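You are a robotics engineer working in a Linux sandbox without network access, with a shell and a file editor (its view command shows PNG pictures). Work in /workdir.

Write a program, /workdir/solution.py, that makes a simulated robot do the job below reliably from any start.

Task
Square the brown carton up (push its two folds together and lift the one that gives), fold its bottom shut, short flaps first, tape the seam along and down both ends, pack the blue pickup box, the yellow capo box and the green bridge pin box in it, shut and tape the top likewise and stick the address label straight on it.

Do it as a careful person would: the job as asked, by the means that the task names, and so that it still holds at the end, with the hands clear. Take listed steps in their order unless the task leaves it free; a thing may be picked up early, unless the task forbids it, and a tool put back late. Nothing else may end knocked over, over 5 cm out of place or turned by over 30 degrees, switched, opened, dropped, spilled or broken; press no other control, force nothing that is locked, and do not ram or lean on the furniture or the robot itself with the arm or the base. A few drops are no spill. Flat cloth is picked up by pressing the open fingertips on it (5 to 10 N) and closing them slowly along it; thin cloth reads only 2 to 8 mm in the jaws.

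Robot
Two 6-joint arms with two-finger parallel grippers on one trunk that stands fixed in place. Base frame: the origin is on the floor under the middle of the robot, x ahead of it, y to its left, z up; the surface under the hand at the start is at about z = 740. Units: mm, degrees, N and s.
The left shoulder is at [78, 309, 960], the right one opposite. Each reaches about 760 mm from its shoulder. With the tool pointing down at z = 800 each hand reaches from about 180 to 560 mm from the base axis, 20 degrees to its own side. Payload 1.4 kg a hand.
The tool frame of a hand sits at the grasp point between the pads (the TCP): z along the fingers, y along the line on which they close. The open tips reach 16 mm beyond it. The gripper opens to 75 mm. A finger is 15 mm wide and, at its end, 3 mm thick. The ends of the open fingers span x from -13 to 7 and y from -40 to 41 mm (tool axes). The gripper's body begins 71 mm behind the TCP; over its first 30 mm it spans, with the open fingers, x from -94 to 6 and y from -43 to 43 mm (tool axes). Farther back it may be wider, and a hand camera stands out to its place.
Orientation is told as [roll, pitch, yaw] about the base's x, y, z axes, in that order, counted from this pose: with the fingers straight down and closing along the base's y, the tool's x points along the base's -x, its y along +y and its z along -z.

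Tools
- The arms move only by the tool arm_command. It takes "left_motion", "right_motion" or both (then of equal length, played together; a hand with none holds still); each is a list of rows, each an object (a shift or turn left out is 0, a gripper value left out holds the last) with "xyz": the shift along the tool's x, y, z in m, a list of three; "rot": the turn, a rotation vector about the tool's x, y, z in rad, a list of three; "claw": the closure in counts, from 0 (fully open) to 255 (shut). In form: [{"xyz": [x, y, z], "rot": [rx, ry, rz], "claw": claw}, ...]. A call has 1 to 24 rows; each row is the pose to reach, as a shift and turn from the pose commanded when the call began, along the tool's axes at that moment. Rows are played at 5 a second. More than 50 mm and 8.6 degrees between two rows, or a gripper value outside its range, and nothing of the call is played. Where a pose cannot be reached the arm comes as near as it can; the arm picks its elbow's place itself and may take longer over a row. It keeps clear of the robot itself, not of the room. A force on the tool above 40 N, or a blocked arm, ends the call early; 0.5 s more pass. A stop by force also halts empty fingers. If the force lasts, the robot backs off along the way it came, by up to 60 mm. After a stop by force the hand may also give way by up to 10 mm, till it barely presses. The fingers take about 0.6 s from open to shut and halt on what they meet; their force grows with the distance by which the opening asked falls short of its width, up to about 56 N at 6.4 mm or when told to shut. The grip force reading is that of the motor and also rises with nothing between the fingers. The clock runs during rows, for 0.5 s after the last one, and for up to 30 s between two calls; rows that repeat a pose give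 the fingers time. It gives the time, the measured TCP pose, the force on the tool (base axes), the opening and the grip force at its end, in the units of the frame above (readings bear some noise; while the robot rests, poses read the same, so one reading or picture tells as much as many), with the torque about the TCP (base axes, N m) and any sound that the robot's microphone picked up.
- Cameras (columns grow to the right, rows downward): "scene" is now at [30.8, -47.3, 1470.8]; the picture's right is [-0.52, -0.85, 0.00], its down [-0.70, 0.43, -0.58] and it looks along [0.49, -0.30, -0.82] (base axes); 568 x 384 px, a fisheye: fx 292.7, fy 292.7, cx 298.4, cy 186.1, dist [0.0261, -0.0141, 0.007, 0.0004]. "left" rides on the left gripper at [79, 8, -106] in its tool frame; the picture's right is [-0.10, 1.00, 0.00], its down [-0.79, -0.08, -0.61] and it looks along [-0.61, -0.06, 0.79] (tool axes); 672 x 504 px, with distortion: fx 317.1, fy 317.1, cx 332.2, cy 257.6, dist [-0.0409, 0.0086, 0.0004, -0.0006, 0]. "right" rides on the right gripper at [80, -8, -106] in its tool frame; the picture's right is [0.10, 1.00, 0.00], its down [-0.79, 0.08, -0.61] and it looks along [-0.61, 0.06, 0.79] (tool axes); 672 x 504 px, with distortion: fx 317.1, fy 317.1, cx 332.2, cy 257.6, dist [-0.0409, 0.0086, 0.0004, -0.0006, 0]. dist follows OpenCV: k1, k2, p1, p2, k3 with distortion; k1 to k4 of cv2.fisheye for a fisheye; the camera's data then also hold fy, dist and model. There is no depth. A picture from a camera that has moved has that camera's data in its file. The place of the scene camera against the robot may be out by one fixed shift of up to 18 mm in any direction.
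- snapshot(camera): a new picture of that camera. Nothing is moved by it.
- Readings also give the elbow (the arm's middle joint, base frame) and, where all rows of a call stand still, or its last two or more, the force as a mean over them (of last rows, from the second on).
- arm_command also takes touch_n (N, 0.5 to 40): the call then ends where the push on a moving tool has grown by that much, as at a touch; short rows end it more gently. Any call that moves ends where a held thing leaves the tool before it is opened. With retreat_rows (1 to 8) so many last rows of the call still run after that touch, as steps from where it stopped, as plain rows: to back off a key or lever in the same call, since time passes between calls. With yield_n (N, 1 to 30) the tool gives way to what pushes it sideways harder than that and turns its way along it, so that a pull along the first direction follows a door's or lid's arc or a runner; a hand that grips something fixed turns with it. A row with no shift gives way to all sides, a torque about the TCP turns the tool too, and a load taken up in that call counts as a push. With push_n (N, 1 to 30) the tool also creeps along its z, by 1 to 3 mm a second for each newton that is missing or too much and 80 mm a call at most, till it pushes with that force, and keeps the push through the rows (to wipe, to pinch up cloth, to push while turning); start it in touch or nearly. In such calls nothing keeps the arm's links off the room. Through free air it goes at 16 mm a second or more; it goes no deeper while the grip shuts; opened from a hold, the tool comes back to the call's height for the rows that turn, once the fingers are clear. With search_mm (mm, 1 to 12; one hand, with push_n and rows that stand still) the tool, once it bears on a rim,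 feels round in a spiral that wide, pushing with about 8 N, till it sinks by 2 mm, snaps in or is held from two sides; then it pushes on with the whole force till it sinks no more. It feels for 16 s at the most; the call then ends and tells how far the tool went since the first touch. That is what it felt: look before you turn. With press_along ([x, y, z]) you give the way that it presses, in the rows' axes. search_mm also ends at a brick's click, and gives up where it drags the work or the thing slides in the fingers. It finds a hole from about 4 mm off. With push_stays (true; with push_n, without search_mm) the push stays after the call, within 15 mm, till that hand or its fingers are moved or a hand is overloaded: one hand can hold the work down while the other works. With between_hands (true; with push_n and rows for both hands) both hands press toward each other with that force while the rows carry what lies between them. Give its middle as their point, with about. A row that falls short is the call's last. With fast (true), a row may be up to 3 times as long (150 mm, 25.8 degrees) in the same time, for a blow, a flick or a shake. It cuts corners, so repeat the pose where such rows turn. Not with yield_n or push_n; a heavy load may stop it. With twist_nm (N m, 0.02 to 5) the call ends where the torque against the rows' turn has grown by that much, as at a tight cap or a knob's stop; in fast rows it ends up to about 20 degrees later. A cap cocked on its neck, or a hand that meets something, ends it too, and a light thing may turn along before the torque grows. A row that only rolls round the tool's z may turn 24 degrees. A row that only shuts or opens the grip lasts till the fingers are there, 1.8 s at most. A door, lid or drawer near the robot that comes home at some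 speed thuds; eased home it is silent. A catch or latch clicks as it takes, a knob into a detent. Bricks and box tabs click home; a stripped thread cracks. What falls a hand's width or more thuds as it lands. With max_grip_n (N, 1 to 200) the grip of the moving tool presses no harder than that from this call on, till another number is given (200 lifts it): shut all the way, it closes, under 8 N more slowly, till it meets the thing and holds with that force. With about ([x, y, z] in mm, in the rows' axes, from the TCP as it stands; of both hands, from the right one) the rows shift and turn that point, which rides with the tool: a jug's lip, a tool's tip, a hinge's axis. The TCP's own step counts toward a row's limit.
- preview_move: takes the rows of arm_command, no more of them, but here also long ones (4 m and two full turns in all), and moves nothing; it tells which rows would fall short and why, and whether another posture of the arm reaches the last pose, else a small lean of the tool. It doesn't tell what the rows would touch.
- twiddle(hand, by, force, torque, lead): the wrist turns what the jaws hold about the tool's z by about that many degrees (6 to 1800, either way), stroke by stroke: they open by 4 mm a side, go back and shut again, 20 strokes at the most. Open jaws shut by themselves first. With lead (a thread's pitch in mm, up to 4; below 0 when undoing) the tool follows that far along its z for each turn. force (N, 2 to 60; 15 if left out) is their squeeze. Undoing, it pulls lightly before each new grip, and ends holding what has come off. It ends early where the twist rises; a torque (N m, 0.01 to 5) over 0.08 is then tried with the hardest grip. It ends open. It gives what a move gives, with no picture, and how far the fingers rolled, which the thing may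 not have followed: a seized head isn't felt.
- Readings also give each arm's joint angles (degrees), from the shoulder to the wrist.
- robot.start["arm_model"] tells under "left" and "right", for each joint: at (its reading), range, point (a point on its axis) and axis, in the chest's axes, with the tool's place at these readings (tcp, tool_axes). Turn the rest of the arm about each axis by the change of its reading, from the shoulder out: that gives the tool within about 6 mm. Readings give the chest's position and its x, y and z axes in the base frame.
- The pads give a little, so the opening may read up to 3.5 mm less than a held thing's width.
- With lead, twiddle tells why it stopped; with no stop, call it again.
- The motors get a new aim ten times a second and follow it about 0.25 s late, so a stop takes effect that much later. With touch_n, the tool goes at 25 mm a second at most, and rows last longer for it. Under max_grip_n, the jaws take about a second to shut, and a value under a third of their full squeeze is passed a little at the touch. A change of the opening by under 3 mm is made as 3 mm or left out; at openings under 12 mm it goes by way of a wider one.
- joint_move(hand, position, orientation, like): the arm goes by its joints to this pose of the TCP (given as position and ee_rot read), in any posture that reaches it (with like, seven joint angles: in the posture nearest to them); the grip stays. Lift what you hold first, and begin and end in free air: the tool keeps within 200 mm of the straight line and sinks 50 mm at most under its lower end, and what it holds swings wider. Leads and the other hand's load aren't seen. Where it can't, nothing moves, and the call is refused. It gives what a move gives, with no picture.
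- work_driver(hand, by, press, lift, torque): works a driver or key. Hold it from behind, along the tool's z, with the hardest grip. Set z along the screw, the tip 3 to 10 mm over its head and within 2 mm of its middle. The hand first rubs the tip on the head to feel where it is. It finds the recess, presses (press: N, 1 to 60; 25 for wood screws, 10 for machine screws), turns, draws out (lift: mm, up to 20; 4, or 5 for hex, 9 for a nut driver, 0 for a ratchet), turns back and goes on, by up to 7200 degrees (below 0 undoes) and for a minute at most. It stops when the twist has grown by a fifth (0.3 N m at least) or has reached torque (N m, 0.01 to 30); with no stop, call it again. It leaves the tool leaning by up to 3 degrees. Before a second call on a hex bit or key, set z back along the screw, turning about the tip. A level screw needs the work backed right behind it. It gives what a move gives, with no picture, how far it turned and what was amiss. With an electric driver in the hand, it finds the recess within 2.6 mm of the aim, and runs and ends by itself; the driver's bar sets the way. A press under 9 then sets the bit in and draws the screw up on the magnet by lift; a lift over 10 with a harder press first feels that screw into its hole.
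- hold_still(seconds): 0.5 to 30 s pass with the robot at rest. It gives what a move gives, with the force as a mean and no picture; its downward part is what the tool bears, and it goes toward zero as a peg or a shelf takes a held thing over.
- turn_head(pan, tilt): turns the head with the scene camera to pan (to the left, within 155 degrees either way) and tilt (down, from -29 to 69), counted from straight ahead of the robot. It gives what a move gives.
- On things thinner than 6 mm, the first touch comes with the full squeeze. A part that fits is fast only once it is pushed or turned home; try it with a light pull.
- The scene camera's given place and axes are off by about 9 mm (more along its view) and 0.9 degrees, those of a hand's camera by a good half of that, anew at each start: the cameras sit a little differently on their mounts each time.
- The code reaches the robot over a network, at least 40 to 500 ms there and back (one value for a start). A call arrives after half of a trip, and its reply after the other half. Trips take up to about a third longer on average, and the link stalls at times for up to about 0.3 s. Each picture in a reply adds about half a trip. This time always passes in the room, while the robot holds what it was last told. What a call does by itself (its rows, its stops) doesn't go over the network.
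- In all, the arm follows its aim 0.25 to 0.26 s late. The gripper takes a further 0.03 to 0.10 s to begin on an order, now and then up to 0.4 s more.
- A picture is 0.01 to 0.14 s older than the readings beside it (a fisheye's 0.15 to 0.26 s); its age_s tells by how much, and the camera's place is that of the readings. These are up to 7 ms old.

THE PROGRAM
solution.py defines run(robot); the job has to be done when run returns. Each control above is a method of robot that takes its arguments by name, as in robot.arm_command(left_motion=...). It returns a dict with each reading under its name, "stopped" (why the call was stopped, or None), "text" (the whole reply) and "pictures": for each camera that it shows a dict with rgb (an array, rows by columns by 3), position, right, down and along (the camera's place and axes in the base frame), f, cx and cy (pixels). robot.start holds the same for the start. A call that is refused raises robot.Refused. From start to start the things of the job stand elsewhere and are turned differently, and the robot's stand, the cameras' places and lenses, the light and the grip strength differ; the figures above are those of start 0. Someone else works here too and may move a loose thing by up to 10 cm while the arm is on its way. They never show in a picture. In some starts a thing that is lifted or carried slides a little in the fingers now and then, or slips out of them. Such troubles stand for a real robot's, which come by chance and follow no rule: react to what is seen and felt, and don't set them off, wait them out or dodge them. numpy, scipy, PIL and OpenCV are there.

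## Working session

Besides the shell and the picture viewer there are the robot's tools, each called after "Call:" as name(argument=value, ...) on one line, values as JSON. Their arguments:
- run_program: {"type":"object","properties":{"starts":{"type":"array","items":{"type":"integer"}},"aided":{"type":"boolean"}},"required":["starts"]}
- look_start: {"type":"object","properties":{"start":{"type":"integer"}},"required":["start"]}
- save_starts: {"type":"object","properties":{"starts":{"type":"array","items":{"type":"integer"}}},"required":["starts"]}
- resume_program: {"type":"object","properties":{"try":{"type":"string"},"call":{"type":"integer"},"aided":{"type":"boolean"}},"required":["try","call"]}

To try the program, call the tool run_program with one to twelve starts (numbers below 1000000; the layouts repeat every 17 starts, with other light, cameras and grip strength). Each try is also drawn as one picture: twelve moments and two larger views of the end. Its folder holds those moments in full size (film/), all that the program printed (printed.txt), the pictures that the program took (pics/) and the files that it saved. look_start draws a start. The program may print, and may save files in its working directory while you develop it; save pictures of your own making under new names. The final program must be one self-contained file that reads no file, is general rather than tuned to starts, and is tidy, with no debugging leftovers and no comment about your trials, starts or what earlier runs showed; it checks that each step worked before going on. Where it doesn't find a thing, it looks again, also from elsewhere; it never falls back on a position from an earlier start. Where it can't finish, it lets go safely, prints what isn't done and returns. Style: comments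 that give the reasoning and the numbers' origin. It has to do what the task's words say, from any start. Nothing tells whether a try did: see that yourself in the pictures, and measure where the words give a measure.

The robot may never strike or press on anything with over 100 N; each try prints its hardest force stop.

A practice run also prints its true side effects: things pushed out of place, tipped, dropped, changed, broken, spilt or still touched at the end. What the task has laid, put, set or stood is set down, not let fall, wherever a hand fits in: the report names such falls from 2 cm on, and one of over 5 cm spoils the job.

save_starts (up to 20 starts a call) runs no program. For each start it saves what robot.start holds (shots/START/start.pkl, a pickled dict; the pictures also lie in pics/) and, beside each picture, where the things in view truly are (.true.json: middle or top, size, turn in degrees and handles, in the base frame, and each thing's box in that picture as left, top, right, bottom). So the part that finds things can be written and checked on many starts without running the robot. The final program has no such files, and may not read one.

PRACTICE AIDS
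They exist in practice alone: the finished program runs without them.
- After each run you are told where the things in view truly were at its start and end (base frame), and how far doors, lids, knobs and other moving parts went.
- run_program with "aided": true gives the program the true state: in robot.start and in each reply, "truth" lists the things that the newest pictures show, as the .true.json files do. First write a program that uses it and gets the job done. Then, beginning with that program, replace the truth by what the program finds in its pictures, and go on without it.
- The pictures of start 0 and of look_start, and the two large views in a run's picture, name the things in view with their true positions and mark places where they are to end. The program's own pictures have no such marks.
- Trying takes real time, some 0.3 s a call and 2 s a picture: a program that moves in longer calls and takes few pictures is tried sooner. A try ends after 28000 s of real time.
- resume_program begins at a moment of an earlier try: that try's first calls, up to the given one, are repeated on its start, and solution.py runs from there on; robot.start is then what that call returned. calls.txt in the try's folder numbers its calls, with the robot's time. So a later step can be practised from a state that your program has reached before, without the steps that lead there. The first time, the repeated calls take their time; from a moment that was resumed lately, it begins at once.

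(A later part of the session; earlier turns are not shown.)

```bash
cd /workdir; cat src/g_tape.py
```

```text
# ------------------------------------------------------------------ taping

def shifted_gun(gun, by, degrees):
    """The lying gun, shifted, and turned about its middle."""
    R = rot_z(degrees) @ gun.R
    return Pose(gun.p + by + (gun.R - R) @ GUN_MIDDLE, R)


def gun_offset(gun, goal):
    return goal.p + goal.R @ GUN_MIDDLE - gun.p - gun.R @ GUN_MIDDLE, wrap(yaw_of(goal.R) - yaw_of(gun.R))


def gun_apart(gun, goal):
    """How far the gun is from the goal, in mm; a degree counts as two."""
    shift, degrees = gun_offset(gun, goal)
    return max(np.linalg.norm(shift[:2]), 2 * abs(degrees))


def tape_shown(views, carton, others):
    """Which share of its right leg, of the seam and of its left leg shows tape; 1 for a part that is hidden.

    The tape has the hue of the bare card beside it, but twice its saturation; seen very slantwise, 1.25 times.
    """
    edge, shares = LONG / 2 + CARD + np.pi / 2 * ROLLER, []
    for first, last in ((-edge - 32, -edge - 5), (-LONG / 2 + 5, LONG / 2 - 5), (edge + 6, edge + 33)):
        line = np.array([roller + (ROLLER - 1) * press for roller, press in (on_seam(carton, s) for s in np.arange(first, last, 5))])
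        spots = line[:, None] + np.array([-12, 0, 12, -50, 50])[:, None] * np.cross(carton.way, Z)
        shown, taped = np.zeros((2, len(line)), bool)
        for view in views:
            seen, saturation = view.sees(spots, carton.blocks() + others), sample(view.colours[1], view.pixels(spots))
            if seen[:, 3:].sum() > 3:
                shown |= seen[:, :3].all(1)
                taped |= seen[:, :3].all(1) & (saturation[:, :3].mean(1) > 1.14 * np.median(saturation[:, 3:][seen[:, 3:]]))
        shares.append(taped[shown].mean() if shown.sum() > 2 else 1.0)
        DEV.note('      tape', shown.sum(), taped.sum())  #dev
    return shares


class Taper(Folder):
    """The steps with the tape gun."""

    def recheck_gun(self, views):
        gun = find_gun(views, self.carton.blocks(), self.gun)
        if not gun or np.linalg.norm(gun_offset(self.gun, gun)[0]) > 20:
            raise Trouble("the gun is not where it was")
        self.gun = gun
        DEV.watched(self, 'gun')  #dev

    def at_handle(self, gun, up=0.0):
        """The right hand's pose for taking the gun, with the camera toward its head: only so can the wrist stand it up."""
        return wielding(gun_in_tool(SLANT), gun.p + up * Z, gun.R)

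    def gun_room(self, gun):
        return min(self.right.room(self.at_handle(gun, up)) for up in (0, 80))

    def gun_spot(self):
        """A place for the gun that is out of the carton's way, and at which the wrist can turn round to take it."""
        upright = self.carton.folded(90).placed(0, 0, 0, UPRIGHT)
        cartons = [self.carton, self.spot_for_long_flaps(upright, ["gun"]), self.spot(upright, *FOR_TAPE, without=["gun"])]
        near, spots = self.things(["gun"]) + [carton.wall(side) for carton in cartons for side in carton.SIDES], []
        for dx, dy in itertools.product(range(-180, 91, 30), range(-150, 61, 30)):
            turned = (shifted_gun(self.gun, np.array([dx, dy, 0]), degrees) for degrees in range(0, 100, 3))
            spots += itertools.islice((gun for gun in turned if self.gun_room(gun) > (3 if dx == dy == 0 and gun_apart(gun, self.gun) < 1 else 8)), 1)

        def cost(gun):
            return (gun_apart(self.gun, gun) / 300 + max(0, 50 - room_between(gun_blocks(gun), near)) / 30 +
                    max(0, 10 - room_between(gun_blocks(gun), self.neighbours())) / 8 +
                    max(0, self.front + 75 - (gun.p + gun.R @ GUN_MIDDLE)[0]) / 10)
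        if not spots:
            raise Unreachable("no way to take the gun")
        DEV.note('dry', 'gun spot', gun_offset(self.gun, min(spots, key=cost)), round(min(map(cost, spots)), 2))  #dev
        return min(spots, key=cost)

    def shift_gun(self, goal):
        """Drags the gun over the table by its handle, with the camera toward the robot."""
        body, arm = self.body, self.right

        def grasp(t, up, along, pitch):
            shift, degrees = gun_offset(self.gun, goal)
            gun = shifted_gun(self.gun, t * shift * [1, 1, 0], t * degrees)
            return Pose(gun.p + gun.R @ [along, *HANDLE[1:]] + up * Z, gun.R @ rpy(0, pitch, 0))

        shape, free = self.shape(arm, 50), self.around(without=["gun"])
        beside = [Obstacles(gun_blocks(gun)[1:]) for gun in (self.gun, goal)]
        how = best_of([((-200 - how[0]) / 150 + abs(how[1] + 15) / 100, shape,
                        [(grasp(t, up, *how), around) for t in (0, 1) for up in (0, 60) for around in (free, beside[t])], how)
                       for how in itertools.product((-200, -215, -235), (0, -8, -15, -25, -35))], "drag the gun")
        self.approach(lambda: {arm: grasp(0, 60, *how)}, {arm: 50}, self.recheck_gun)
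        body.move({arm: grasp(0, 0, *how)}, speed=50)
        self.seize(arm, "gun", 16, 27)
        body.move({arm: [grasp(t, 0, *how).pushing(2 * Z) for t in np.linspace(0, 1, 6)] + [grasp(1, 0, *how)]}, speed=50, spin=20)
        body.settle(arm, within=3)
        body.grip({arm: 50})
        body.move({arm: grasp(1, 60, *how)}, speed=80)
        self.gun = goal

    def hold_gun(self, held):
        self.held, arm = held, self.right
        arm.load = np.column_stack([held.p + GUN_BALLS[:, :3] @ held.R.T, GUN_BALLS[:, 3]])
        arm.weight, arm.weight_at = GUN_WEIGHT, held.p + held.R @ GUN_MIDDLE

    def take_gun(self):
        body, arm = self.body, self.right
        self.approach(lambda: {arm: self.at_handle(self.gun, 70)}, {arm: 60}, self.recheck_gun)
        body.move({arm: self.at_handle(self.gun)}, speed=50)
        body.settle(arm, within=2)
        self.seize(arm, "gun", 16, 27)
        self.hold_gun(gun_in_tool(SLANT))
        DEV.in_hand(self, 'taken')  #dev
        body.move({arm: [self.at_handle(self.gun, up) for up in (0, 80)]}, speed=60)

    def put_gun_down(self):
        body, arm = self.body, self.right
        grasp = wielding(self.held, self.gun.p, self.gun.R)
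        self.travel({arm: grasp.shifted(60 * Z)})
        DEV.in_hand(self, 'back')  #dev
        body.move({arm: [grasp.shifted(8 * Z)]}, speed=50)
        body.move({arm: [grasp, grasp.pushing(-arm.weight * Z, grasp.p + grasp.R @ arm.weight_at)]}, speed=15)
        arm.load, arm.weight, self.held = None, 0.0, None
        body.move({arm: grasp})
        body.grip({arm: 55})
        body.move({arm: grasp.shifted(70 * Z)}, speed=80)

    def fingertips(self, s, w, above, force, lean, heading, roll):
        """The left hand's pose with its fingertips on the shut face, s mm along the seam and w mm behind it."""
        way = self.carton.way
        toward, tip = -rot_z(heading) @ way, self.carton.middle + s * way + w * np.cross(way, Z) + (FACE + above) * Z
        return touching(tip, -Z, leaning(toward, lean, -toward) @ rot_z(roll)).pushing(-force * Z, tip)

    def shut(self):
        return self.carton.bent({(side, self.carton.upper_end): 90 for side in Carton.SIDES})

    def hold_shut(self):
        """Presses both long flaps down with the left hand, a fingertip on each; the jaws close as they sink."""
        body, arm = self.body, self.left
        shape, around = self.shape(arm, OPEN), self.around(self.shut())
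        lean = best_of([(lean / 100, shape, [(self.fingertips(60, 0, *step, lean, 0, 0), around) for step in ((70, 0), (0, 14))], lean)
                        for lean in (42, 46, 52, 60)], "hold the flaps shut")
        self.approach(lambda: {arm: self.fingertips(60, 0, 75, 0, lean, 0, 0)}, {arm: OPEN})
        for above, force, width in ((42, 0, OPEN), (25, 5, 62), (13, 8, 44), (3, 12, 28), (0, 14, 18)):
            body.move({arm: self.fingertips(60, 0, above, force, lean, 0, 0)}, speed=30, widths={arm: width})
        DEV.watched(self, 'shut', arm)  #dev
        if abs(arm.pose.p[2] - arm.goal.p[2]) > 14:
            raise Trouble("the long flaps don't go down together")
        self.expected, self.carton = self.carton, self.shut()

    def rolling(self, s, lean, force, gap=0.0):
        roller, press = on_seam(self.carton, s)
        return wielding(self.held, roller - gap * press, gun_axes(self.carton.way, lean)).pushing(force * press, roller)

    def lay_strip(self):
        """Lays one strip: up the right end, along the seam and down the left end.

        The tape sticks under 4 N or more. On an edge that push would throw the soft arm off its way,
        so the roller goes round the edges just clear of them.
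        """
        body, left, right = self.body, self.left, self.right
        top, edge = LONG / 2 + CARD - 10, LONG / 2 + CARD + np.pi / 2 * ROLLER
        wall, foot = edge + 12, edge + LEG
        aside = Pose([330, 380, 1080], rpy(0, -30, 10))

        def roll(*steps, speed=30):
            rows = right.line([self.rolling(*step) for step in steps], speed)
            body.play({right: rows, left: [hold.pushing(-0.6 * row.force * [1, 1, 0]) for row in rows]} if hold.force.any() else {right: rows})
            DEV.rolled(self, steps[-1])  #dev

        def beyond(s):
            """How far the roller is from where it should be."""
            return right.pose.p + right.pose.R @ self.held.p - on_seam(self.carton, s)[0]

        def feel(s, lean):
            """Rests the roller on a face, too lightly to stick, and so learns where that face is."""
            body.settle(right)
            for _ in range(5):
                roll((s, lean, 0), (s, lean, 2), speed=15)
                press = on_seam(self.carton, s)[1]
                farther = beyond(s) @ press
                self.carton = self.carton.moved(self.carton.middle + farther * press, self.carton.R)
                if abs(farther) < 3:
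                    return
            raise Trouble("the roller does not find the carton")

        def round_edge(first, last, leans):
            roll((first, leans[0], 0, 0), *[(s, lean, 0, 6) for s, lean in zip(np.linspace(first, last, 5), np.linspace(*leans, 5))])

        def let_go():
            body.move({left: [Pose(left.pose.p, left.goal.R), Pose(left.pose.p + 45 * unit(Z - left.goal.R[:, 2]), left.goal.R)]}, speed=60)

        self.travel({right: self.rolling(-foot, -5, 0, 50)}, exact=False)
        DEV.in_hand(self, 'upright')  #dev
        self.hold_shut()
        hold = left.goal
        body.move({right: self.rolling(-foot, -5, 0, 10)}, speed=60)
        feel(-foot, -5)
        roll((-foot, -5, 6), (-wall, -5, 6))
        round_edge(-wall, -top, (-5, 0))
        feel(-top, 0)
        roll((-top, 0, 7), (0, 5, 7))
        # Half of the strip holds the flaps. The left hand makes room, and comes back behind the gun.
        let_go()
        last_leg = [self.rolling(s, 49, force) for s, force in ((top, 0), (wall, 6), (foot, 6))]
        shape, behind = self.shape(left, 0), self.around(other=(self.shape(right), *last_leg))
        how = best_of([(abs(how[0] - 50) / 300 + how[1] / 200 + how[2] / 100 + abs(how[3] + 30) / 300 + abs(how[4]) / 600, shape,
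                        [(self.fingertips(*how[:2], above, force, *how[2:]), behind) for above, force in ((0, 13), (30, 0))], how)
                       for how in itertools.product((50, 85, 15), (32, 45, 58), (46, 54, 62, 75), range(-70, -9, 15), range(-90, 46, 45))],
                      "steady the carton")
        self.travel({left: aside}, {left: 0}, exact=False)
        hold = left.goal
        roll((top, 35, 7))
        roll((top, 35, 2), (top, 49, 1))
        self.travel({left: self.fingertips(*how[:2], 30, 0, *how[2:])})
        body.move({left: [self.fingertips(*how[:2], 0, force, *how[2:]) for force in (0, 14)]}, speed=25)
        hold = left.goal
        round_edge(top, wall + 3, (49, 49))
        for _ in range(3):
            if beyond(wall + 3)[2] > 4.5:       # it rests on the edge: the carton has crept along with it
                self.carton = self.carton.moved(self.carton.middle + 6 * self.carton.way, self.carton.R)
                roll((wall - 6, 49, 0, 6), (wall + 3, 49, 0, 6))
        feel(wall + 3, 49)
        roll((wall + 3, 49, 5), (foot + 5, 49, 5))
        roll((foot + 5, 33, 5))     # below 41 degrees the blade bears on the wall, and cuts
        roll((foot + 5, 45, 0), (foot + 5, 45, 0, 10))
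        let_go()
        self.travel({left: aside}, exact=False)
        body.move({right: self.rolling(foot, 30, 0, 35).shifted(90 * Z)}, speed=80)
        self.expected = None

    def tape(self):
        self.take_gun()
        self.lay_strip()
        self.put_gun_down()
        views, carton = self.watch(), self.carton
        end = carton.middle - LONG / 2 * carton.way
        views += self.look_from(self.right, [end - far * carton.way + [back, 0, up] for far, back, up in
                                             ((230, -40, 150), (200, -100, 160), (180, -160, 170), (160, -200, 200))], end)
        shares = tape_shown(views, self.shut(), self.things())
        DEV.note('tape', np.round(shares, 2).tolist(), collections.Counter(self.body.heard))  #dev
        if min(shares) > 0.7 and min(carton.flaps[side, carton.upper_end] for side in ("front", "back")) > 70:
            self.taped.add(carton.upper_end)
            self.carton = self.shut()
```

```bash
cd /workdir; cat src/e_bench.py src/i_run.py
```

```text
# ------------------------------------------------------- the robot at its bench

STATION = 816.0     # from the station's left border to its right one


def stowed(arm):
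    """A pose beside the trunk, from which the arm hides nothing of the table."""
    return Pose([90, -560 * arm.side, 950], rpy(0, 0, -120 if arm.side > 0 else 85))


def lookout(arm):
    """A pose from which a hand's camera sees the carton from its side, and the head's camera sees past the arm."""
    sight = ((200, -460, 1070), (430, -260, 930), -20) if arm.side > 0 else ((200, 220, 1120), (430, -160, 880), -60)
    return aimed(*sight, arm)


def leaning(toward, by, camera):
    """Tool axes with the fingers leaning from straight down, and the camera on the given side."""
    return axes(sind(by) * unit(toward) - cosd(by) * Z, np.asarray(camera, float))


def touching(spot, inward, R):
    """The pose at which the foremost edge of the shut fingertips meets a face at this spot."""
    return tip_at(spot - (abs(inward @ R[:, :2]) @ [7.5, 3]) * inward, R)


def poking(spot, way, R, width=0):
    """The pose at which the fingertips' foremost corner, going this way, is at the spot."""
    return tip_at(spot - R[:, :2] @ (np.sign(way @ R[:, :2]) * [7.5, 3 + width / 2]), R)


class Bench:
    """What is known of the things on the table, the looks that keep it true, and moves that keep clear of them."""

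    def __init__(self, robot):
        self.body = Body(robot)
        self.left, self.right = self.body.arms
        self.carton = self.expected = None      # as last seen, and as the step under way is to leave it
        self.taped = set()                      # its ends that are
        self.boxes, self.packed = {}, {}        # the boxes on the table; those in the carton, in its axes
        self.gun = self.gun_home = self.held = None     # held: the gun's pose in the right hand, while it is there
        self.label = self.feeder = self.leaflet = None
        self.front = self.border = None         # x of the table's edge, y of the station's left border

    def other(self, arm):
        return self.left if arm is self.right else self.right

    def shape(self, arm, width=None):
        return Shape(arm, arm.width if width is None else width, arm.load)

    def things(self, without=()):
        """Blocks for all that stands in the station, other than the carton and what is in it."""
        named = {**self.boxes, "feeder": self.feeder, "leaflet": self.leaflet, "label": self.label and round_label(self.label)}
        blocks = [block for name, block in named.items() if block and name not in without]
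        return blocks + (gun_blocks(self.gun) if self.gun and not self.held and "gun" not in without else [])

    def neighbours(self):
        """Blocks for the stations on both sides: low things from just beyond the borders, and leaflets like ours."""
        sides = ((self.border, 1), (self.border - STATION, -1))
        return ([Block([self.front + 300, y + 230 * out, TABLE + 25], np.eye(3), [600, 400, 50]) for y, out in sides] +
                [Block([self.leaflet.p[0], y + 280 * out, self.leaflet.p[2]], rot_z(-90) @ rot_x(-27), [500, 60, 297]) for y, out in sides])

    def around(self, carton=None, without=(), other=None):
        """The obstacles: the things, the carton (as it is, or as given) and maybe another arm."""
        return Obstacles(self.things(without) + self.neighbours() + (carton or self.carton).blocks(without), other)

    # ---------------------------------------------------------------- moving

    def travel(self, goals, widths=None, exact=True):
        """Takes arms by free ways to their goals, one after the other."""
        for arm, goal in goals.items():
            other = self.other(arm)
            shape = self.shape(arm, max((widths or {}).get(arm, 0), arm.width))
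            for refuge, idle in ((lookout, other in list(goals)[1:]), (stowed, max(other.goal.apart(lookout(other))) < 3)):
                if idle and Obstacles([], (self.shape(other), other.goal)).spare(shape, goal) < (-3 if refuge is lookout else 25):
                    self.travel({other: refuge(other)}, exact=False)
            if max(arm.goal.apart(goal)) > 3 or widths:
                arm.trim = np.zeros(6)
                rows = route(shape, self.around(other=(self.shape(other), other.goal)), arm.goal, goal)
                self.body.play({arm: rows + rows[-1:]}, widths)
        if exact:
            self.body.settle(*goals)

    def approach(self, poses, widths, recheck=None):
        """Brings hands just short of a thing, looks whether it is still there, and corrects them by what is seen.

        poses is a function that gives each hand's pose from what is known at the time.
        """
        self.travel(poses(), widths, exact=False)
        (recheck or self.recheck_carton)(self.glance(*poses()))
        self.body.move(poses(), speed=60)
        self.body.settle(*poses())

    def seize(self, arm, what, least, most, **options):
        """Shuts the jaws, and makes sure by their opening that the thing is between them."""
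        self.body.grip({arm: 0}, **options)
        if arm.width > most:
            self.body.grip({arm: 0})
        DEV.note('seize', what, arm.width, self.body.reply[arm.name + '_grip_force'])  #dev
        if not least <= arm.width <= most:
            raise Trouble(f"the {arm.name} hand has no proper hold of the {what}")

    # ---------------------------------------------------------------- looking

    def glance(self, *arms):
        return [self.body.look(name) for name in ("scene", *(arm.name for arm in arms))]

    def look_from(self, arm, eyes, target):
        """A list with a picture of the target from the first of the eyes that the hand's camera gets to, or an empty one."""
        other = self.other(arm)
        shape, around = self.shape(arm), self.around(other=(self.shape(other), other.goal))
        for eye, roll in itertools.product(eyes, (0, 30, -30, 60, -60)):
            pose = aimed(eye, target, roll, arm)
            if arm.room(pose) > 6 and around.spare(shape, pose) > 20:
                self.travel({arm: pose}, exact=False)
                return [self.body.look(arm.name)]
        return []

    def survey(self):
        """Calibrates the arms and cameras, and finds everything."""
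        body = self.body
        body.take(body.robot.turn_head(pan=-15, tilt=55))
        body.play({arm: arm.swing(arm.goal, stowed(arm)) for arm in body.arms})
        views = [body.look("scene")]
        for arm in body.arms:
            for sight in SURVEY[arm.name]:
                pose = aimed(*sight, arm)
                body.play({arm: arm.swing(arm.goal, pose) + [pose]})
                views.append(body.look(arm.name))
            body.play({arm: arm.swing(arm.goal, stowed(arm))})
        spots = calibrate(body, views)
        self.carton = Carton([400, -150, TABLE + CARD], rot_z(-90), 2)
        self.update(views, guess=True)
        # The pictures alone leave the height of it all open by some millimetres; the table settles it.
        heights = [box.p[2] - box.half[2] for box in self.boxes.values()] + [self.carton.lowest - 1]
        error = (np.median(heights) - TABLE) * Z
        body.head = (body.head[0] - error @ views[0].given.R, body.head[1])
        for arm in body.arms:
            arm.shift = arm.shift - error
            arm.goal = arm.pose
        for view in views:
            view.p = view.p - error
        self.update(views)
        self.leaflet = find_leaflet(spots - error, views)
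        self.front, self.border = find_station(views, self.things())
        DEV.surveyed(self, error)  #dev

    def update(self, views, guess=False):
        """Finds all things anew. Those that don't show are taken to be where they were. Tells if the carton showed."""
        carton = find_carton(views, [like for like in (self.carton, self.expected) if like], self.taped, self.things(), guess)
        self.carton, self.expected = carton or self.carton, None if carton else self.expected
        walls = self.carton.blocks()
        for name in BOXES:
            if name not in self.packed:
                box = find_box(views, name, walls + self.things([name]), self.boxes.get(name))
                self.boxes.update({name: box} if box else {})
        self.gun = find_gun(views, walls + self.things(["gun"]), self.gun) or self.gun
        self.gun_home = self.gun_home or self.gun
        if self.label or not self.feeder:
            self.label = find_label(views, walls + self.things(["feeder", "label"]), self.label) or self.label
            self.feeder = self.label and feeder_under(self.label)
        return bool(carton)

    def watch(self, thoroughly=False):
        """Steps back and looks at the station from three sides; if that won't do, from more."""
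        self.travel({arm: lookout(arm) for arm in self.body.arms}, exact=False)
        self.body.pin_down()
        views = self.glance(*self.body.arms)
        if thoroughly or not self.update(views):
            for arm, eyes, target in ((self.left, ((330, 160, 1130), (280, 200, 1130)), (500, 20, 760)),
                                      (self.right, ((350, -480, 1120), (300, -450, 1130)), (480, -440, 760))):
                views += self.look_from(arm, eyes, target)
                self.travel({arm: lookout(arm)}, exact=False)
            if not self.update(views):
                raise Trouble("the carton is not to be seen")
        DEV.watched(self, 'watch')  #dev
        return views

    def recheck_carton(self, views, strict=True):
        """Corrects the carton's place by pictures from close by."""
        hand = self.right.pose
        carried = gun_blocks(Pose(hand.p + hand.R @ self.held.p, hand.R @ self.held.R)) if self.held else []
        carton, share = fit_carton(views, self.carton, self.taped, self.things() + carried, 6)
        shift = np.linalg.norm(carton.middle - self.carton.middle)
        DEV.note('recheck', round(share, 2), carton.middle - self.carton.middle)  #dev
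        if share > SURE - 0.1 and shift < 22:
            self.carton = carton
        elif strict:
            raise Trouble("the carton is not where it was")
        DEV.watched(self, 'close')  #dev

    def spot(self, carton, ys, yaws, hardship=lambda carton: 0, without=()):
        """A free place for the standing carton, near to where the arms work best.

        ys and yaws give that place at 350, 410 and 470 mm from the robot.
        """
        things, places = self.things(["leaflet", *without]), []
        for x, shift, twist in itertools.product(range(345, 500, 12), range(-45, 61, 15), (0, -8, 8)):
            y, yaw = (np.interp(x, (350, 410, 470), values) for values in (ys, yaws))
            places.append((abs(x - 415) / 150 + max(0, 362 - x) / 20 + abs(shift) / 70 + abs(twist) / 20, x, y + shift, yaw + twist))
        best = (np.inf, None)
        for cost, *place in sorted(places):
            if cost < best[0]:
                there = carton.placed(*place)
                cost += max(0, self.front - 5 - min(there.wall(side).skin()[:, 0].min() for side in there.SIDES)) / 12
            if cost < best[0]:
                cost += max(0, 14 - room_between(there.blocks(), [self.leaflet])) / 5 + max(0, 40 - room_between(there.blocks(), things)) / 35
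            if cost < best[0]:
                best = min(best, (cost + hardship(there), there), key=lambda found: found[0])
        DEV.note('dry spot', round(best[0], 2), brief(best[1], False))  #dev
        return best[1]


# --------------------------------------------------------------------- the job

class Job(Packer):
    """Chooses each step by what it sees, so that one that failed comes up again."""

    def __init__(self, robot):
        super().__init__(robot)
        self.tries, self.labelled = collections.Counter(), False

    def parking(self, which):
        name = f"move the gun for the {which}"
        if self.tries[name] < 3:
            goal = self.gun_spot()
            yield name, gun_apart(self.gun, goal) > (20, 35, 50)[self.tries[name]] or self.gun_room(self.gun) < 2, lambda: self.shift_gun(goal)

    def closing(self, end):
        """The steps that shut and tape an end: the name of each, whether it is due, and how to do it."""
        carton, which = self.carton, "top" if end > 0 else "bottom"
        angles = {side: carton.flaps[side, end] for side in carton.SIDES}

        def placing(work, goal):
            name = f"place the carton for {work}"
            return name, self.tries[name] < 2 and off_place(carton, goal) > 35, lambda: self.slide(goal)

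        yield from self.parking(which)
        if max(angles["front"], angles["back"]) < 30:
            for arm in (self.right, self.left):
                yield f"fold the {arm.name} {which} flap", angles[arm.name] < 66, lambda: self.fold_short(arm)
            for side in ("left", "right"):      # below 80 degrees, a short flap jams the long ones
                name = f"crease the {side} {which} flap"
                yield name, angles[side] < (180, 82, 76, 76, 76)[self.tries[name]], lambda: self.crease(side)
        for side in (carton.far_side, carton.near_side):
            name = f"fold the {side} {which} flap"
            if angles[side] < (41, 35, 30, 30, 30)[self.tries[name]]:
                yield placing(f"its long {which} flaps", self.spot_for_long_flaps(carton))
                yield name, True, lambda: self.fold_long(side)
        yield placing(f"taping its {which}", self.spot(carton, *FOR_TAPE))
        yield f"tape the {which}", True, self.tape

    def steps(self):
        """All steps that are left, in their order."""
        carton = self.carton
        if not self.taped:
            if carton.roll == LYING:
                yield from self.parking("bottom")
                name = "square the carton up"
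                yield name, carton.square < (74 if self.tries[name] < 2 else 55), lambda: self.square_up((0, 0, 1.3, -1.3, 0)[self.tries[name]])
                yield "stand the carton up", True, lambda: self.stand_up(self.tries["stand the carton up"] < 3)
            yield "turn the bottom up", carton.roll != BOTTOM_UP, lambda: self.tip_over(BOTTOM_UP)
            yield from self.closing(-1)
        if 1 not in self.taped:
            yield f"turn the carton from {carton.roll} degrees", carton.roll != UPRIGHT, lambda: self.tip_over(UPRIGHT)
            for name in BOXES:
                yield "pack the " + name, name not in self.packed, lambda: self.pack(name, self.tries["pack the " + name] < 2)
                if len(self.packed) == 1 and self.tries["make room"] < 3:
                    yield "make room", self.behind_seam(self.contents()[name])[1] > -19, lambda: self.shove(name)
            yield from self.closing(1)
        yield "stick the label on", not self.labelled, self.stick_label
        if gun_apart(self.gun, self.gun_home) > 25:
            goal = self.spot(carton, *FOR_SHORT_FLAPS)
            name = "make room for the gun"
            yield name, self.tries[name] < 2 and room_between(carton.blocks(), gun_blocks(self.gun_home)) < 35, lambda: self.slide(goal)
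            yield "put the gun back", True, lambda: self.shift_gun(self.gun_home)

    def let_go(self):
        """After a step was broken off: slackens the arms, backs them off, and sets down what they carry."""
        body = self.body
        for arm in body.arms:
            if arm.load is not None and arm.width < 12:     # it has slipped out
                arm.load, arm.weight, self.held = None, 0.0, None if arm is self.right else self.held
        body.move({arm: arm.pose for arm in body.arms})
        for arm in body.arms:
            if arm.load is None:
                body.grip({arm: max(arm.width + 12, 20)}, max_grip_n=200)
            shape, around = self.shape(arm), self.around()
            ways = [arm.goal.shifted(50 * unit(up * Z - back * arm.goal.R[:, 2])) for up, back in ((0.3, 1), (1, 1), (1, 0))]
            ways = [way for way in ways if arm.room(way) > 0]
            if ways and around.spare(shape, arm.goal) < 15:
                body.move({arm: max(ways, key=lambda way: around.spare(shape, way))}, speed=50)
        for arm in body.arms:
            if arm.load is None:
                self.travel({arm: lookout(arm)}, exact=False)
        for arm in body.arms:
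            if self.held and arm is self.right:
                self.put_gun_down()
            elif arm.load is not None:
                self.travel({arm: self.carried[2].shifted(55 * Z)})
                self.put(arm, self.carried[2], 55 * Z)

    def work(self):
        """Does the job. Returns the step that it gave up on, if any."""
        shaken = False
        while True:
            try:
                if shaken:
                    self.let_go()
                self.watch(thoroughly=shaken)
                name, step = next(((name, step) for name, due, step in self.steps() if due), (None, None))
                if not name or self.tries[name] >= 4:
                    return name
                self.tries[name] += 1
                DEV.step(self, name)  #dev
                shaken = False
                step()
                if self.expected:
                    self.carton, self.expected = self.expected, self.carton
            except (Trouble, self.body.robot.Refused) as trouble:
                print(f"{trouble}; letting go and looking again")
                DEV.note(DEV.n, 'TROUBLE', trouble)  #dev
                shaken += 1
                if shaken > 4:
                    return "get its hands free"
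```

```bash
cd /workdir; cat src/c_plan.py src/d_carton.py src/d_gun.py
```

```text
# ------------------------------------------------------ keeping clear of things

class Block:
    """A box-shaped piece of the room."""

    def __init__(self, centre, R, size):
        self.p, self.R, self.half = np.array(centre, float), R, np.array(size, float) / 2

    def at(self, x=0.0, y=0.0, z=0.0):
        return self.p + self.R @ [x, y, z]

    def skin(self):
        """Its corners, and the middles of its edges and faces."""
        return self.p + (np.sign(BALL) * self.half) @ self.R.T


ROOM = [Block([600, 0, TABLE - 200], np.eye(3), [2000, 3000, 400]),     # the table's plane
        Block([20, 0, 790], np.eye(3), [254, 760, 204]),                # the deck that bears the arms
        Block([0, 0, 1000], np.eye(3), [90, 150, 1000])]                # the head's mast
DECK = ROOM[1]
LENS = 20       # the radius of a hand's camera


def hand_shape(width):
    """Balls (x, y, z, radius) in the tool frame that stand for the fingers, palm, motor and camera."""
    balls = []
    for side in (1, -1):
        end, root = finger_points(width, side).reshape(2, 4, 3)
        for t in (0, 0.15, 0.33, 0.55, 0.78, 1):
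            corners = end + t * (root - end)
            balls += [[*p, 0] for p in corners]
            if t > 0.3:
                balls += [[*(corners[0] + corners[2]) / 2, 0], [*(corners[1] + corners[3]) / 2, 0]]
    balls += [[x, y, -82, 14] for x in (-82, -44, -6) for y in (-33, 0, 33)]
    balls += [[-44, 0, z, 34] for z in (-115, -140)] + [[5, 0, -140, 10], [30, 0, -132, 10], [55, 0, -124, 10], [84, 0, -116, LENS]]
    return np.array(balls, float)


class Shape:
    """An arm with its hand at one opening and what it carries (balls in the tool frame)."""

    def __init__(self, arm, width, load=None):
        self.arm, self.balls = arm, hand_shape(width)
        # The fingertips may touch; farther back, more room is wanted, up to 12 mm.
        self.want = np.clip(0.2 * (TIP - self.balls[:, 2]) - 3, -3, 12)
        if load is not None:
            self.balls, self.want = np.vstack([self.balls, load]), np.r_[self.want, np.zeros(len(load))]
        self.want = np.r_[self.want, [5] * 11]      # for the wrist and the forearm

    def spheres(self, pose, as_told=False):
        """Middles and radii of the balls of the hand, its load, the wrist and the forearm, and their room to the other arm.

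        as_told gives them as the robot itself reckons them: at the commanded pose, and uncalibrated. It keeps
        its wrists and forearms 4 cm from the other arm. A true forearm is that much wider than its tube, too.
        """
        q = self.arm.joints_for(pose)
        if as_told:
            joints, along, pose = self.arm.chain(q + self.arm.wind_up(pose, q))
        else:
            joints, along, _ = self.arm.chain(q + self.arm.offset)
            joints = joints + self.arm.shift
        elbow, wrist, swivel = joints[2:5]
        back = -self.arm.side * along[4]        # the side on which the swivel's motor stands out
        tube = turn(atan2d(FOREARM[2], FOREARM[0]) * along[3]) @ unit(wrist - elbow)
        limb = np.array([[*swivel, 36], [*swivel + 45 * back, 36], [*swivel + 72 * back, 38], [*wrist, 40],
                         [*(wrist + swivel) / 2 + 25 * back, 36], [*wrist - 45 * tube, 35],
                         *([*wrist - mm * tube, 35] for mm in (90, 135, 180, 225)), [*elbow, 44]])
        return (np.vstack([pose.p + self.balls[:, :3] @ pose.R.T, limb[:, :3]]), np.r_[self.balls[:, 3], limb[:, 3]],
                np.repeat((-np.inf, 40, 40) if as_told else (6, 6, 48), (len(self.balls), 6, 5)))


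class Obstacles:
    """Blocks to keep clear of, and the other arm: its shape, followed by one or more poses."""

    def __init__(self, blocks, other=None):
        self.p, self.R, self.half = stacked(ROOM + list(blocks))
        self.other = other and {told: [np.concatenate(part) for part in zip(*(other[0].spheres(pose, told) for pose in other[1:]))]
                                for told in (False, True)}

    def gaps(self, points, which=slice(None)):
        """How far each point is from each block (the table comes first); below 0 within."""
        out = abs((points - self.p[which, None]) @ self.R[which]) - self.half[which, None]
        return np.linalg.norm(np.maximum(out, 0), axis=2) + np.minimum(out.max(2), 0)

    def spare(self, shape, pose):
        """Millimetres of room beyond what is wanted, where it is least."""
        def to_other(points, radii, room, as_told):
            if not self.other:
                return np.inf
            middles, sizes, its_room = self.other[as_told]
            return (cdist(points, middles) - sizes - np.maximum(room[:, None], its_room)).min(1) - radii

        true, told = shape.spheres(pose), shape.spheres(pose, True)
        gap = np.minimum(self.gaps(true[0]).min(0) - true[1], to_other(*true, False)) - shape.want
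        # The robot itself keeps its commanded poses off its deck, the camera by a wider margin. As it
        # breaks off a move that comes nearer, a lack of that room counts threefold.
        deck = (self.gaps(told[0], slice(1, 2))[0] - told[1] - np.where(told[1] == LENS, 28, 13)).min()
        return min(gap.min(), deck, 3 * deck, np.min(to_other(*told, True)))


def room_between(some, others):
    """The least distance between two sets of blocks, as far as their skin points tell."""
    return min(Obstacles(a).gaps(np.vstack([block.skin() for block in b]), slice(len(ROOM), None)).min()
               for a, b in ((some, others), (others, some)))


def ease(shape, stations, at_least=-np.inf):
    """How well an arm does at (pose, obstacles) stations: below 0 it can't, and 1 is ample."""
    worst = 1.0
    for pose, obstacles in stations:
        room = shape.arm.room(pose)
        worst = min(worst, room / 12, room / 2)
        if worst > at_least:
            # Since the fingertips touch, 3 mm to spare is the most that a working pose can have.
            worst = min(worst, obstacles.spare(shape, pose) / 6 + 0.6)
        if worst <= at_least:
            break
    return worst


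def best_of(options, what, least=-0.5):
    """Of (cost, shape, stations, answer) options, the answer whose ease less its cost is greatest."""
    score, best, its_ease = -np.inf, None, -np.inf
    for cost, shape, stations, answer in sorted(options, key=lambda option: option[0]):
        if 1 - cost <= score:
            break
        found = ease(shape, stations, score + cost)
        if found - cost > score:
            score, best, its_ease = found - cost, answer, found
            DEV.best = shape, stations, answer  #dev
    DEV.chose(what, its_ease, score)  #dev
    if its_ease < least:
        raise Unreachable(f"no way to {what}")
    return best


def route(shape, obstacles, first, last):
    """Rows for a free way between two poses: the shortest clear one over up to two stops."""
    arm, chance = shape.arm, np.random.default_rng(0)
    a, b = arm.joints_for(first), arm.joints_for(last)
    ends = [min(obstacles.spare(shape, pose), 14) - 1 for pose in (first, last)]

    def stop(end, t, wide):
        """A posture near one end, or on the way, and higher up."""
        pose = arm.pose_at(a + t * (b - a)) if end is None else end
        lift = chance.uniform(0, 1.5) * Z - chance.uniform(0, 1) * pose.R[:, 2] + chance.normal(0, 0.3, 3)
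        q = arm.joints_for(pose.shifted(wide * lift))
        if (q > JOINT_HIGH + 25).all():
            q = arm.joints_for(pose) + chance.normal(0, 12, 6) - [0, 15, 0, 15, 0, 0]
        return np.clip(q + chance.normal(0, wide / 25, 6), JOINT_LOW + 8, JOINT_HIGH - 8)

    ways = [[a, b]]
    for wide in np.repeat([50, 90, 140, 200], 25):
        ways += [[a, stop(None, chance.uniform(0.2, 0.8), wide), b], [a, stop(first, 0, wide), stop(last, 1, wide), b]]
    ways.sort(key=lambda way: np.linalg.norm(np.diff(way, axis=0) * [2, 2, 2, 1, 1, 0.5], axis=1).sum())
    best = (-np.inf, None)
    for way in ways:
        poses = [first] + [Pose(at.p, at.R, last.force, last.moment) for at in map(arm.pose_at, way[1:-1])] + [last]
        rows, worst = [row for p, q in zip(poses, poses[1:]) for row in arm.swing(p, q)], 0.0
        for row in rows[len(rows) // 2:] + rows[:len(rows) // 2]:
            # Near its ends a way can't have more room than they have.
            want = min(14, *(end + (0.15 - min(end, 0) / 60) * np.linalg.norm(row.p - pose.p)
                             for end, pose in zip(ends, (first, last))))
            worst = min(worst, obstacles.spare(shape, row) - want)
            if worst <= best[0]:
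                break
        if worst > best[0]:
            best = (worst, rows)
        if worst == 0:
            break
    DEV.note('route', arm.name, round(best[0], 1), len(best[1]), np.round(ends), [round(obstacles.spare(shape, r)) for r in best[1]] if min(ends) < -6 else '')  #dev
    if best[0] < -22:
        raise Trouble(f"no free way for the {arm.name} arm")
    return best[1]


# ------------------------------------------------------------------ the carton

CARD = 3.5
LONG, WIDE, TALL = 220.0, 150.0, 101.5      # inside; the folds hinge at the inner faces
FLAP = 74.7
FACE = (TALL + CARD) / 2    # from the middle to a shut end
LYING, UPRIGHT, ON_BACK, BOTTOM_UP = 0, 90, 180, 270     # its roll about its length; it comes lying on its front
LEG = 50.0                  # the tape runs so far down the ends, as on the leaflet; the two strips don't quite meet


class Carton:
    """The carton in its own axes: x along its length to the right, y from its bottom to its top.

    Its origin is the middle of the front wall's inner face, and z points from there into it.
    square is the angle of the folds: 0 when flat, 90 when squared up.
    """
    SIDES = ("front", "right", "back", "left")

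    def __init__(self, p, R, square, flaps=None):
        self.p, self.R, self.square = np.array(p, float), R, square
        self.flaps = dict(flaps or {(side, end): 0.0 for side in self.SIDES for end in (-1, 1)})

    def at(self, x=0.0, y=0.0, z=0.0):
        return self.p + self.R @ [x, y, z]

    @property
    def middle(self):
        return self.at(x=WIDE / 2 * cosd(self.square), z=WIDE / 2 * sind(self.square))

    def moved(self, middle, R):
        return Carton(middle - R @ self.R.T @ (self.middle - self.p), R, self.square, self.flaps)

    def folded(self, square, fixed="front"):
        """The carton with its folds at another angle, and one long wall where it was."""
        shift = self.wall(fixed).p - Carton(self.p, self.R, square).wall(fixed).p
        return Carton(self.p + shift, self.R, square, self.flaps)

    def bent(self, flaps):
        return Carton(self.p, self.R, self.square, {**self.flaps, **flaps})

    @property
    def upper_end(self):
        return 1 if self.R[2, 1] > 0 else -1

    @property
    def way(self):
        """The direction of the seams, to the left."""
        return self.R[:, 0] * np.sign(self.R[1, 0])

    @property
    def near_side(self):
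        return "front" if self.R[0, 2] > 0 else "back"

    @property
    def far_side(self):
        return "back" if self.R[0, 2] > 0 else "front"

    def wall(self, side):
        """A wall as a block: x along it, y to the top, z inward."""
        c, s = WIDE * cosd(self.square), WIDE * sind(self.square)
        x, z, angle, length = {"front": (0, 0, 0, LONG), "back": (c, s, 180, LONG),
                               "right": (c / 2 + LONG / 2, s / 2, self.square, WIDE),
                               "left": (c / 2 - LONG / 2, s / 2, self.square + 180, WIDE)}[side]
        R = self.R @ rot_y(-angle)
        return Block(self.at(x=x, z=z) - CARD / 2 * R[:, 2], R, [length, TALL, CARD])

    def flap(self, side, end, angle=None):
        """A flap (end -1: at the bottom, 1: at the top) as a block in the axes of its wall."""
        wall = self.wall(side)
        R = wall.R @ rot_x(end * (self.flaps[side, end] if angle is None else angle))
        hinge = wall.at(y=end * (TALL / 2 - (0 if side in ("front", "back") else CARD)))    # short ones lie deeper
        return Block(hinge + end * FLAP / 2 * R[:, 1], R, [2 * wall.half[0] - 2 * CARD, FLAP, CARD])

    def blocks(self, without=()):
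        return [self.wall(side) for side in self.SIDES] + [self.flap(*key) for key in self.flaps if key not in without]

    @property
    def lowest(self):
        return min(block.p[2] - abs(block.R[2]) @ block.half for block in self.blocks())

    @property
    def roll(self):
        """LYING, BOTTOM_UP, ON_BACK or UPRIGHT."""
        return 90 * round(atan2d(self.R[2, 1], self.R[2, 2]) / 90) % 360

    def set_down(self, middle, R, above=0.0):
        """The carton standing on the table with these axes, its middle over the given point."""
        middle = np.array([middle[0], middle[1], 0.0])
        return self.moved(middle + (TABLE + above - self.moved(middle, R).lowest) * Z, R)

    def placed(self, x, y, yaw, roll=None):
        return self.set_down((x, y), rot_z(yaw) @ rot_x(self.roll if roll is None else roll))

    def way_to(self, goal, steps):
        """The carton as it turns and shifts evenly to the goal, always on the table."""
        poses = (Pose(self.middle, self.R).toward(Pose(goal.middle, goal.R), t) for t in np.linspace(0, 1, steps + 1))
        return [self.set_down(pose.p, pose.R) for pose in poses]


# ---------------------------------------------------------------- the tape gun
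# Its axes: the origin in the middle of the roller, x from the handle toward the head, y toward the
# blade, z along the roller to the open side, which is up where it lies.

ROLLER = 12.0
ROLL, ROLL_RADIUS = np.array([-102.5, 60.3, 0]), 52.5
HANDLE = np.array([-182.0, 32, -5])
SLANT = 10.0
GUN_WEIGHT, GUN_MIDDLE = 4.2, np.array([-120.0, 45, 0])
GUN_BALLS = np.array([[*ROLL[:2] + 28 * np.array([cosd(a), sind(a)]), 0, 28] for a in range(0, 360, 45)] +
                     [[-x, 32, 0, 15] for x in (160, 190, 250, 285)] + [[-45, 22, z, 14] for z in (-16, 14)] +
                     [[0, 0, z, 9] for z in (-18, 16)])


def gun_in_tool(slant):
    """The gun's pose in the frame of the tool that holds it, the camera toward its head."""
    R = (rot_z(180) @ rpy(0, slant, 0)).T
    return Pose(-R @ HANDLE, R)


def wielding(held, roller, R):
    """The tool's pose for a pose of the gun."""
    tool = R @ held.R.T
    return Pose(roller - tool @ held.p, tool)


def gun_axes(way, lean):
    """The gun upright on its way, the blade behind, the handle leaning ahead."""
    x, y = -sind(lean) * way - cosd(lean) * Z, -cosd(lean) * way + sind(lean) * Z
    return np.column_stack([x, y, np.cross(x, y)])


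def on_seam(carton, s):
    """The roller's middle, and the way that it presses, s mm along the tape from the middle of the seam."""
    way = carton.way
    flat, arc = LONG / 2 + CARD, np.pi / 2 * ROLLER
    bend = np.sign(s) * np.clip(90 * (abs(s) - flat) / arc, 0, 90)
    out = cosd(bend) * Z + sind(bend) * way
    return carton.middle + np.clip(s, -flat, flat) * way + (FACE - max(0, abs(s) - flat - arc)) * Z + ROLLER * out, -out


def gun_blocks(gun):
    """Blocks round the handle, the roll and the head of the lying gun."""
    return [Block(gun.p + gun.R @ [x, y, 1], gun.R @ rot_z(angle), size) for x, y, angle, size in (
        (-231, 32, 0, [126, 30, 40]), (-111, 65, 0, [88, 88, 58]), (-41, 15, -25, [115, 40, 58]))]
```

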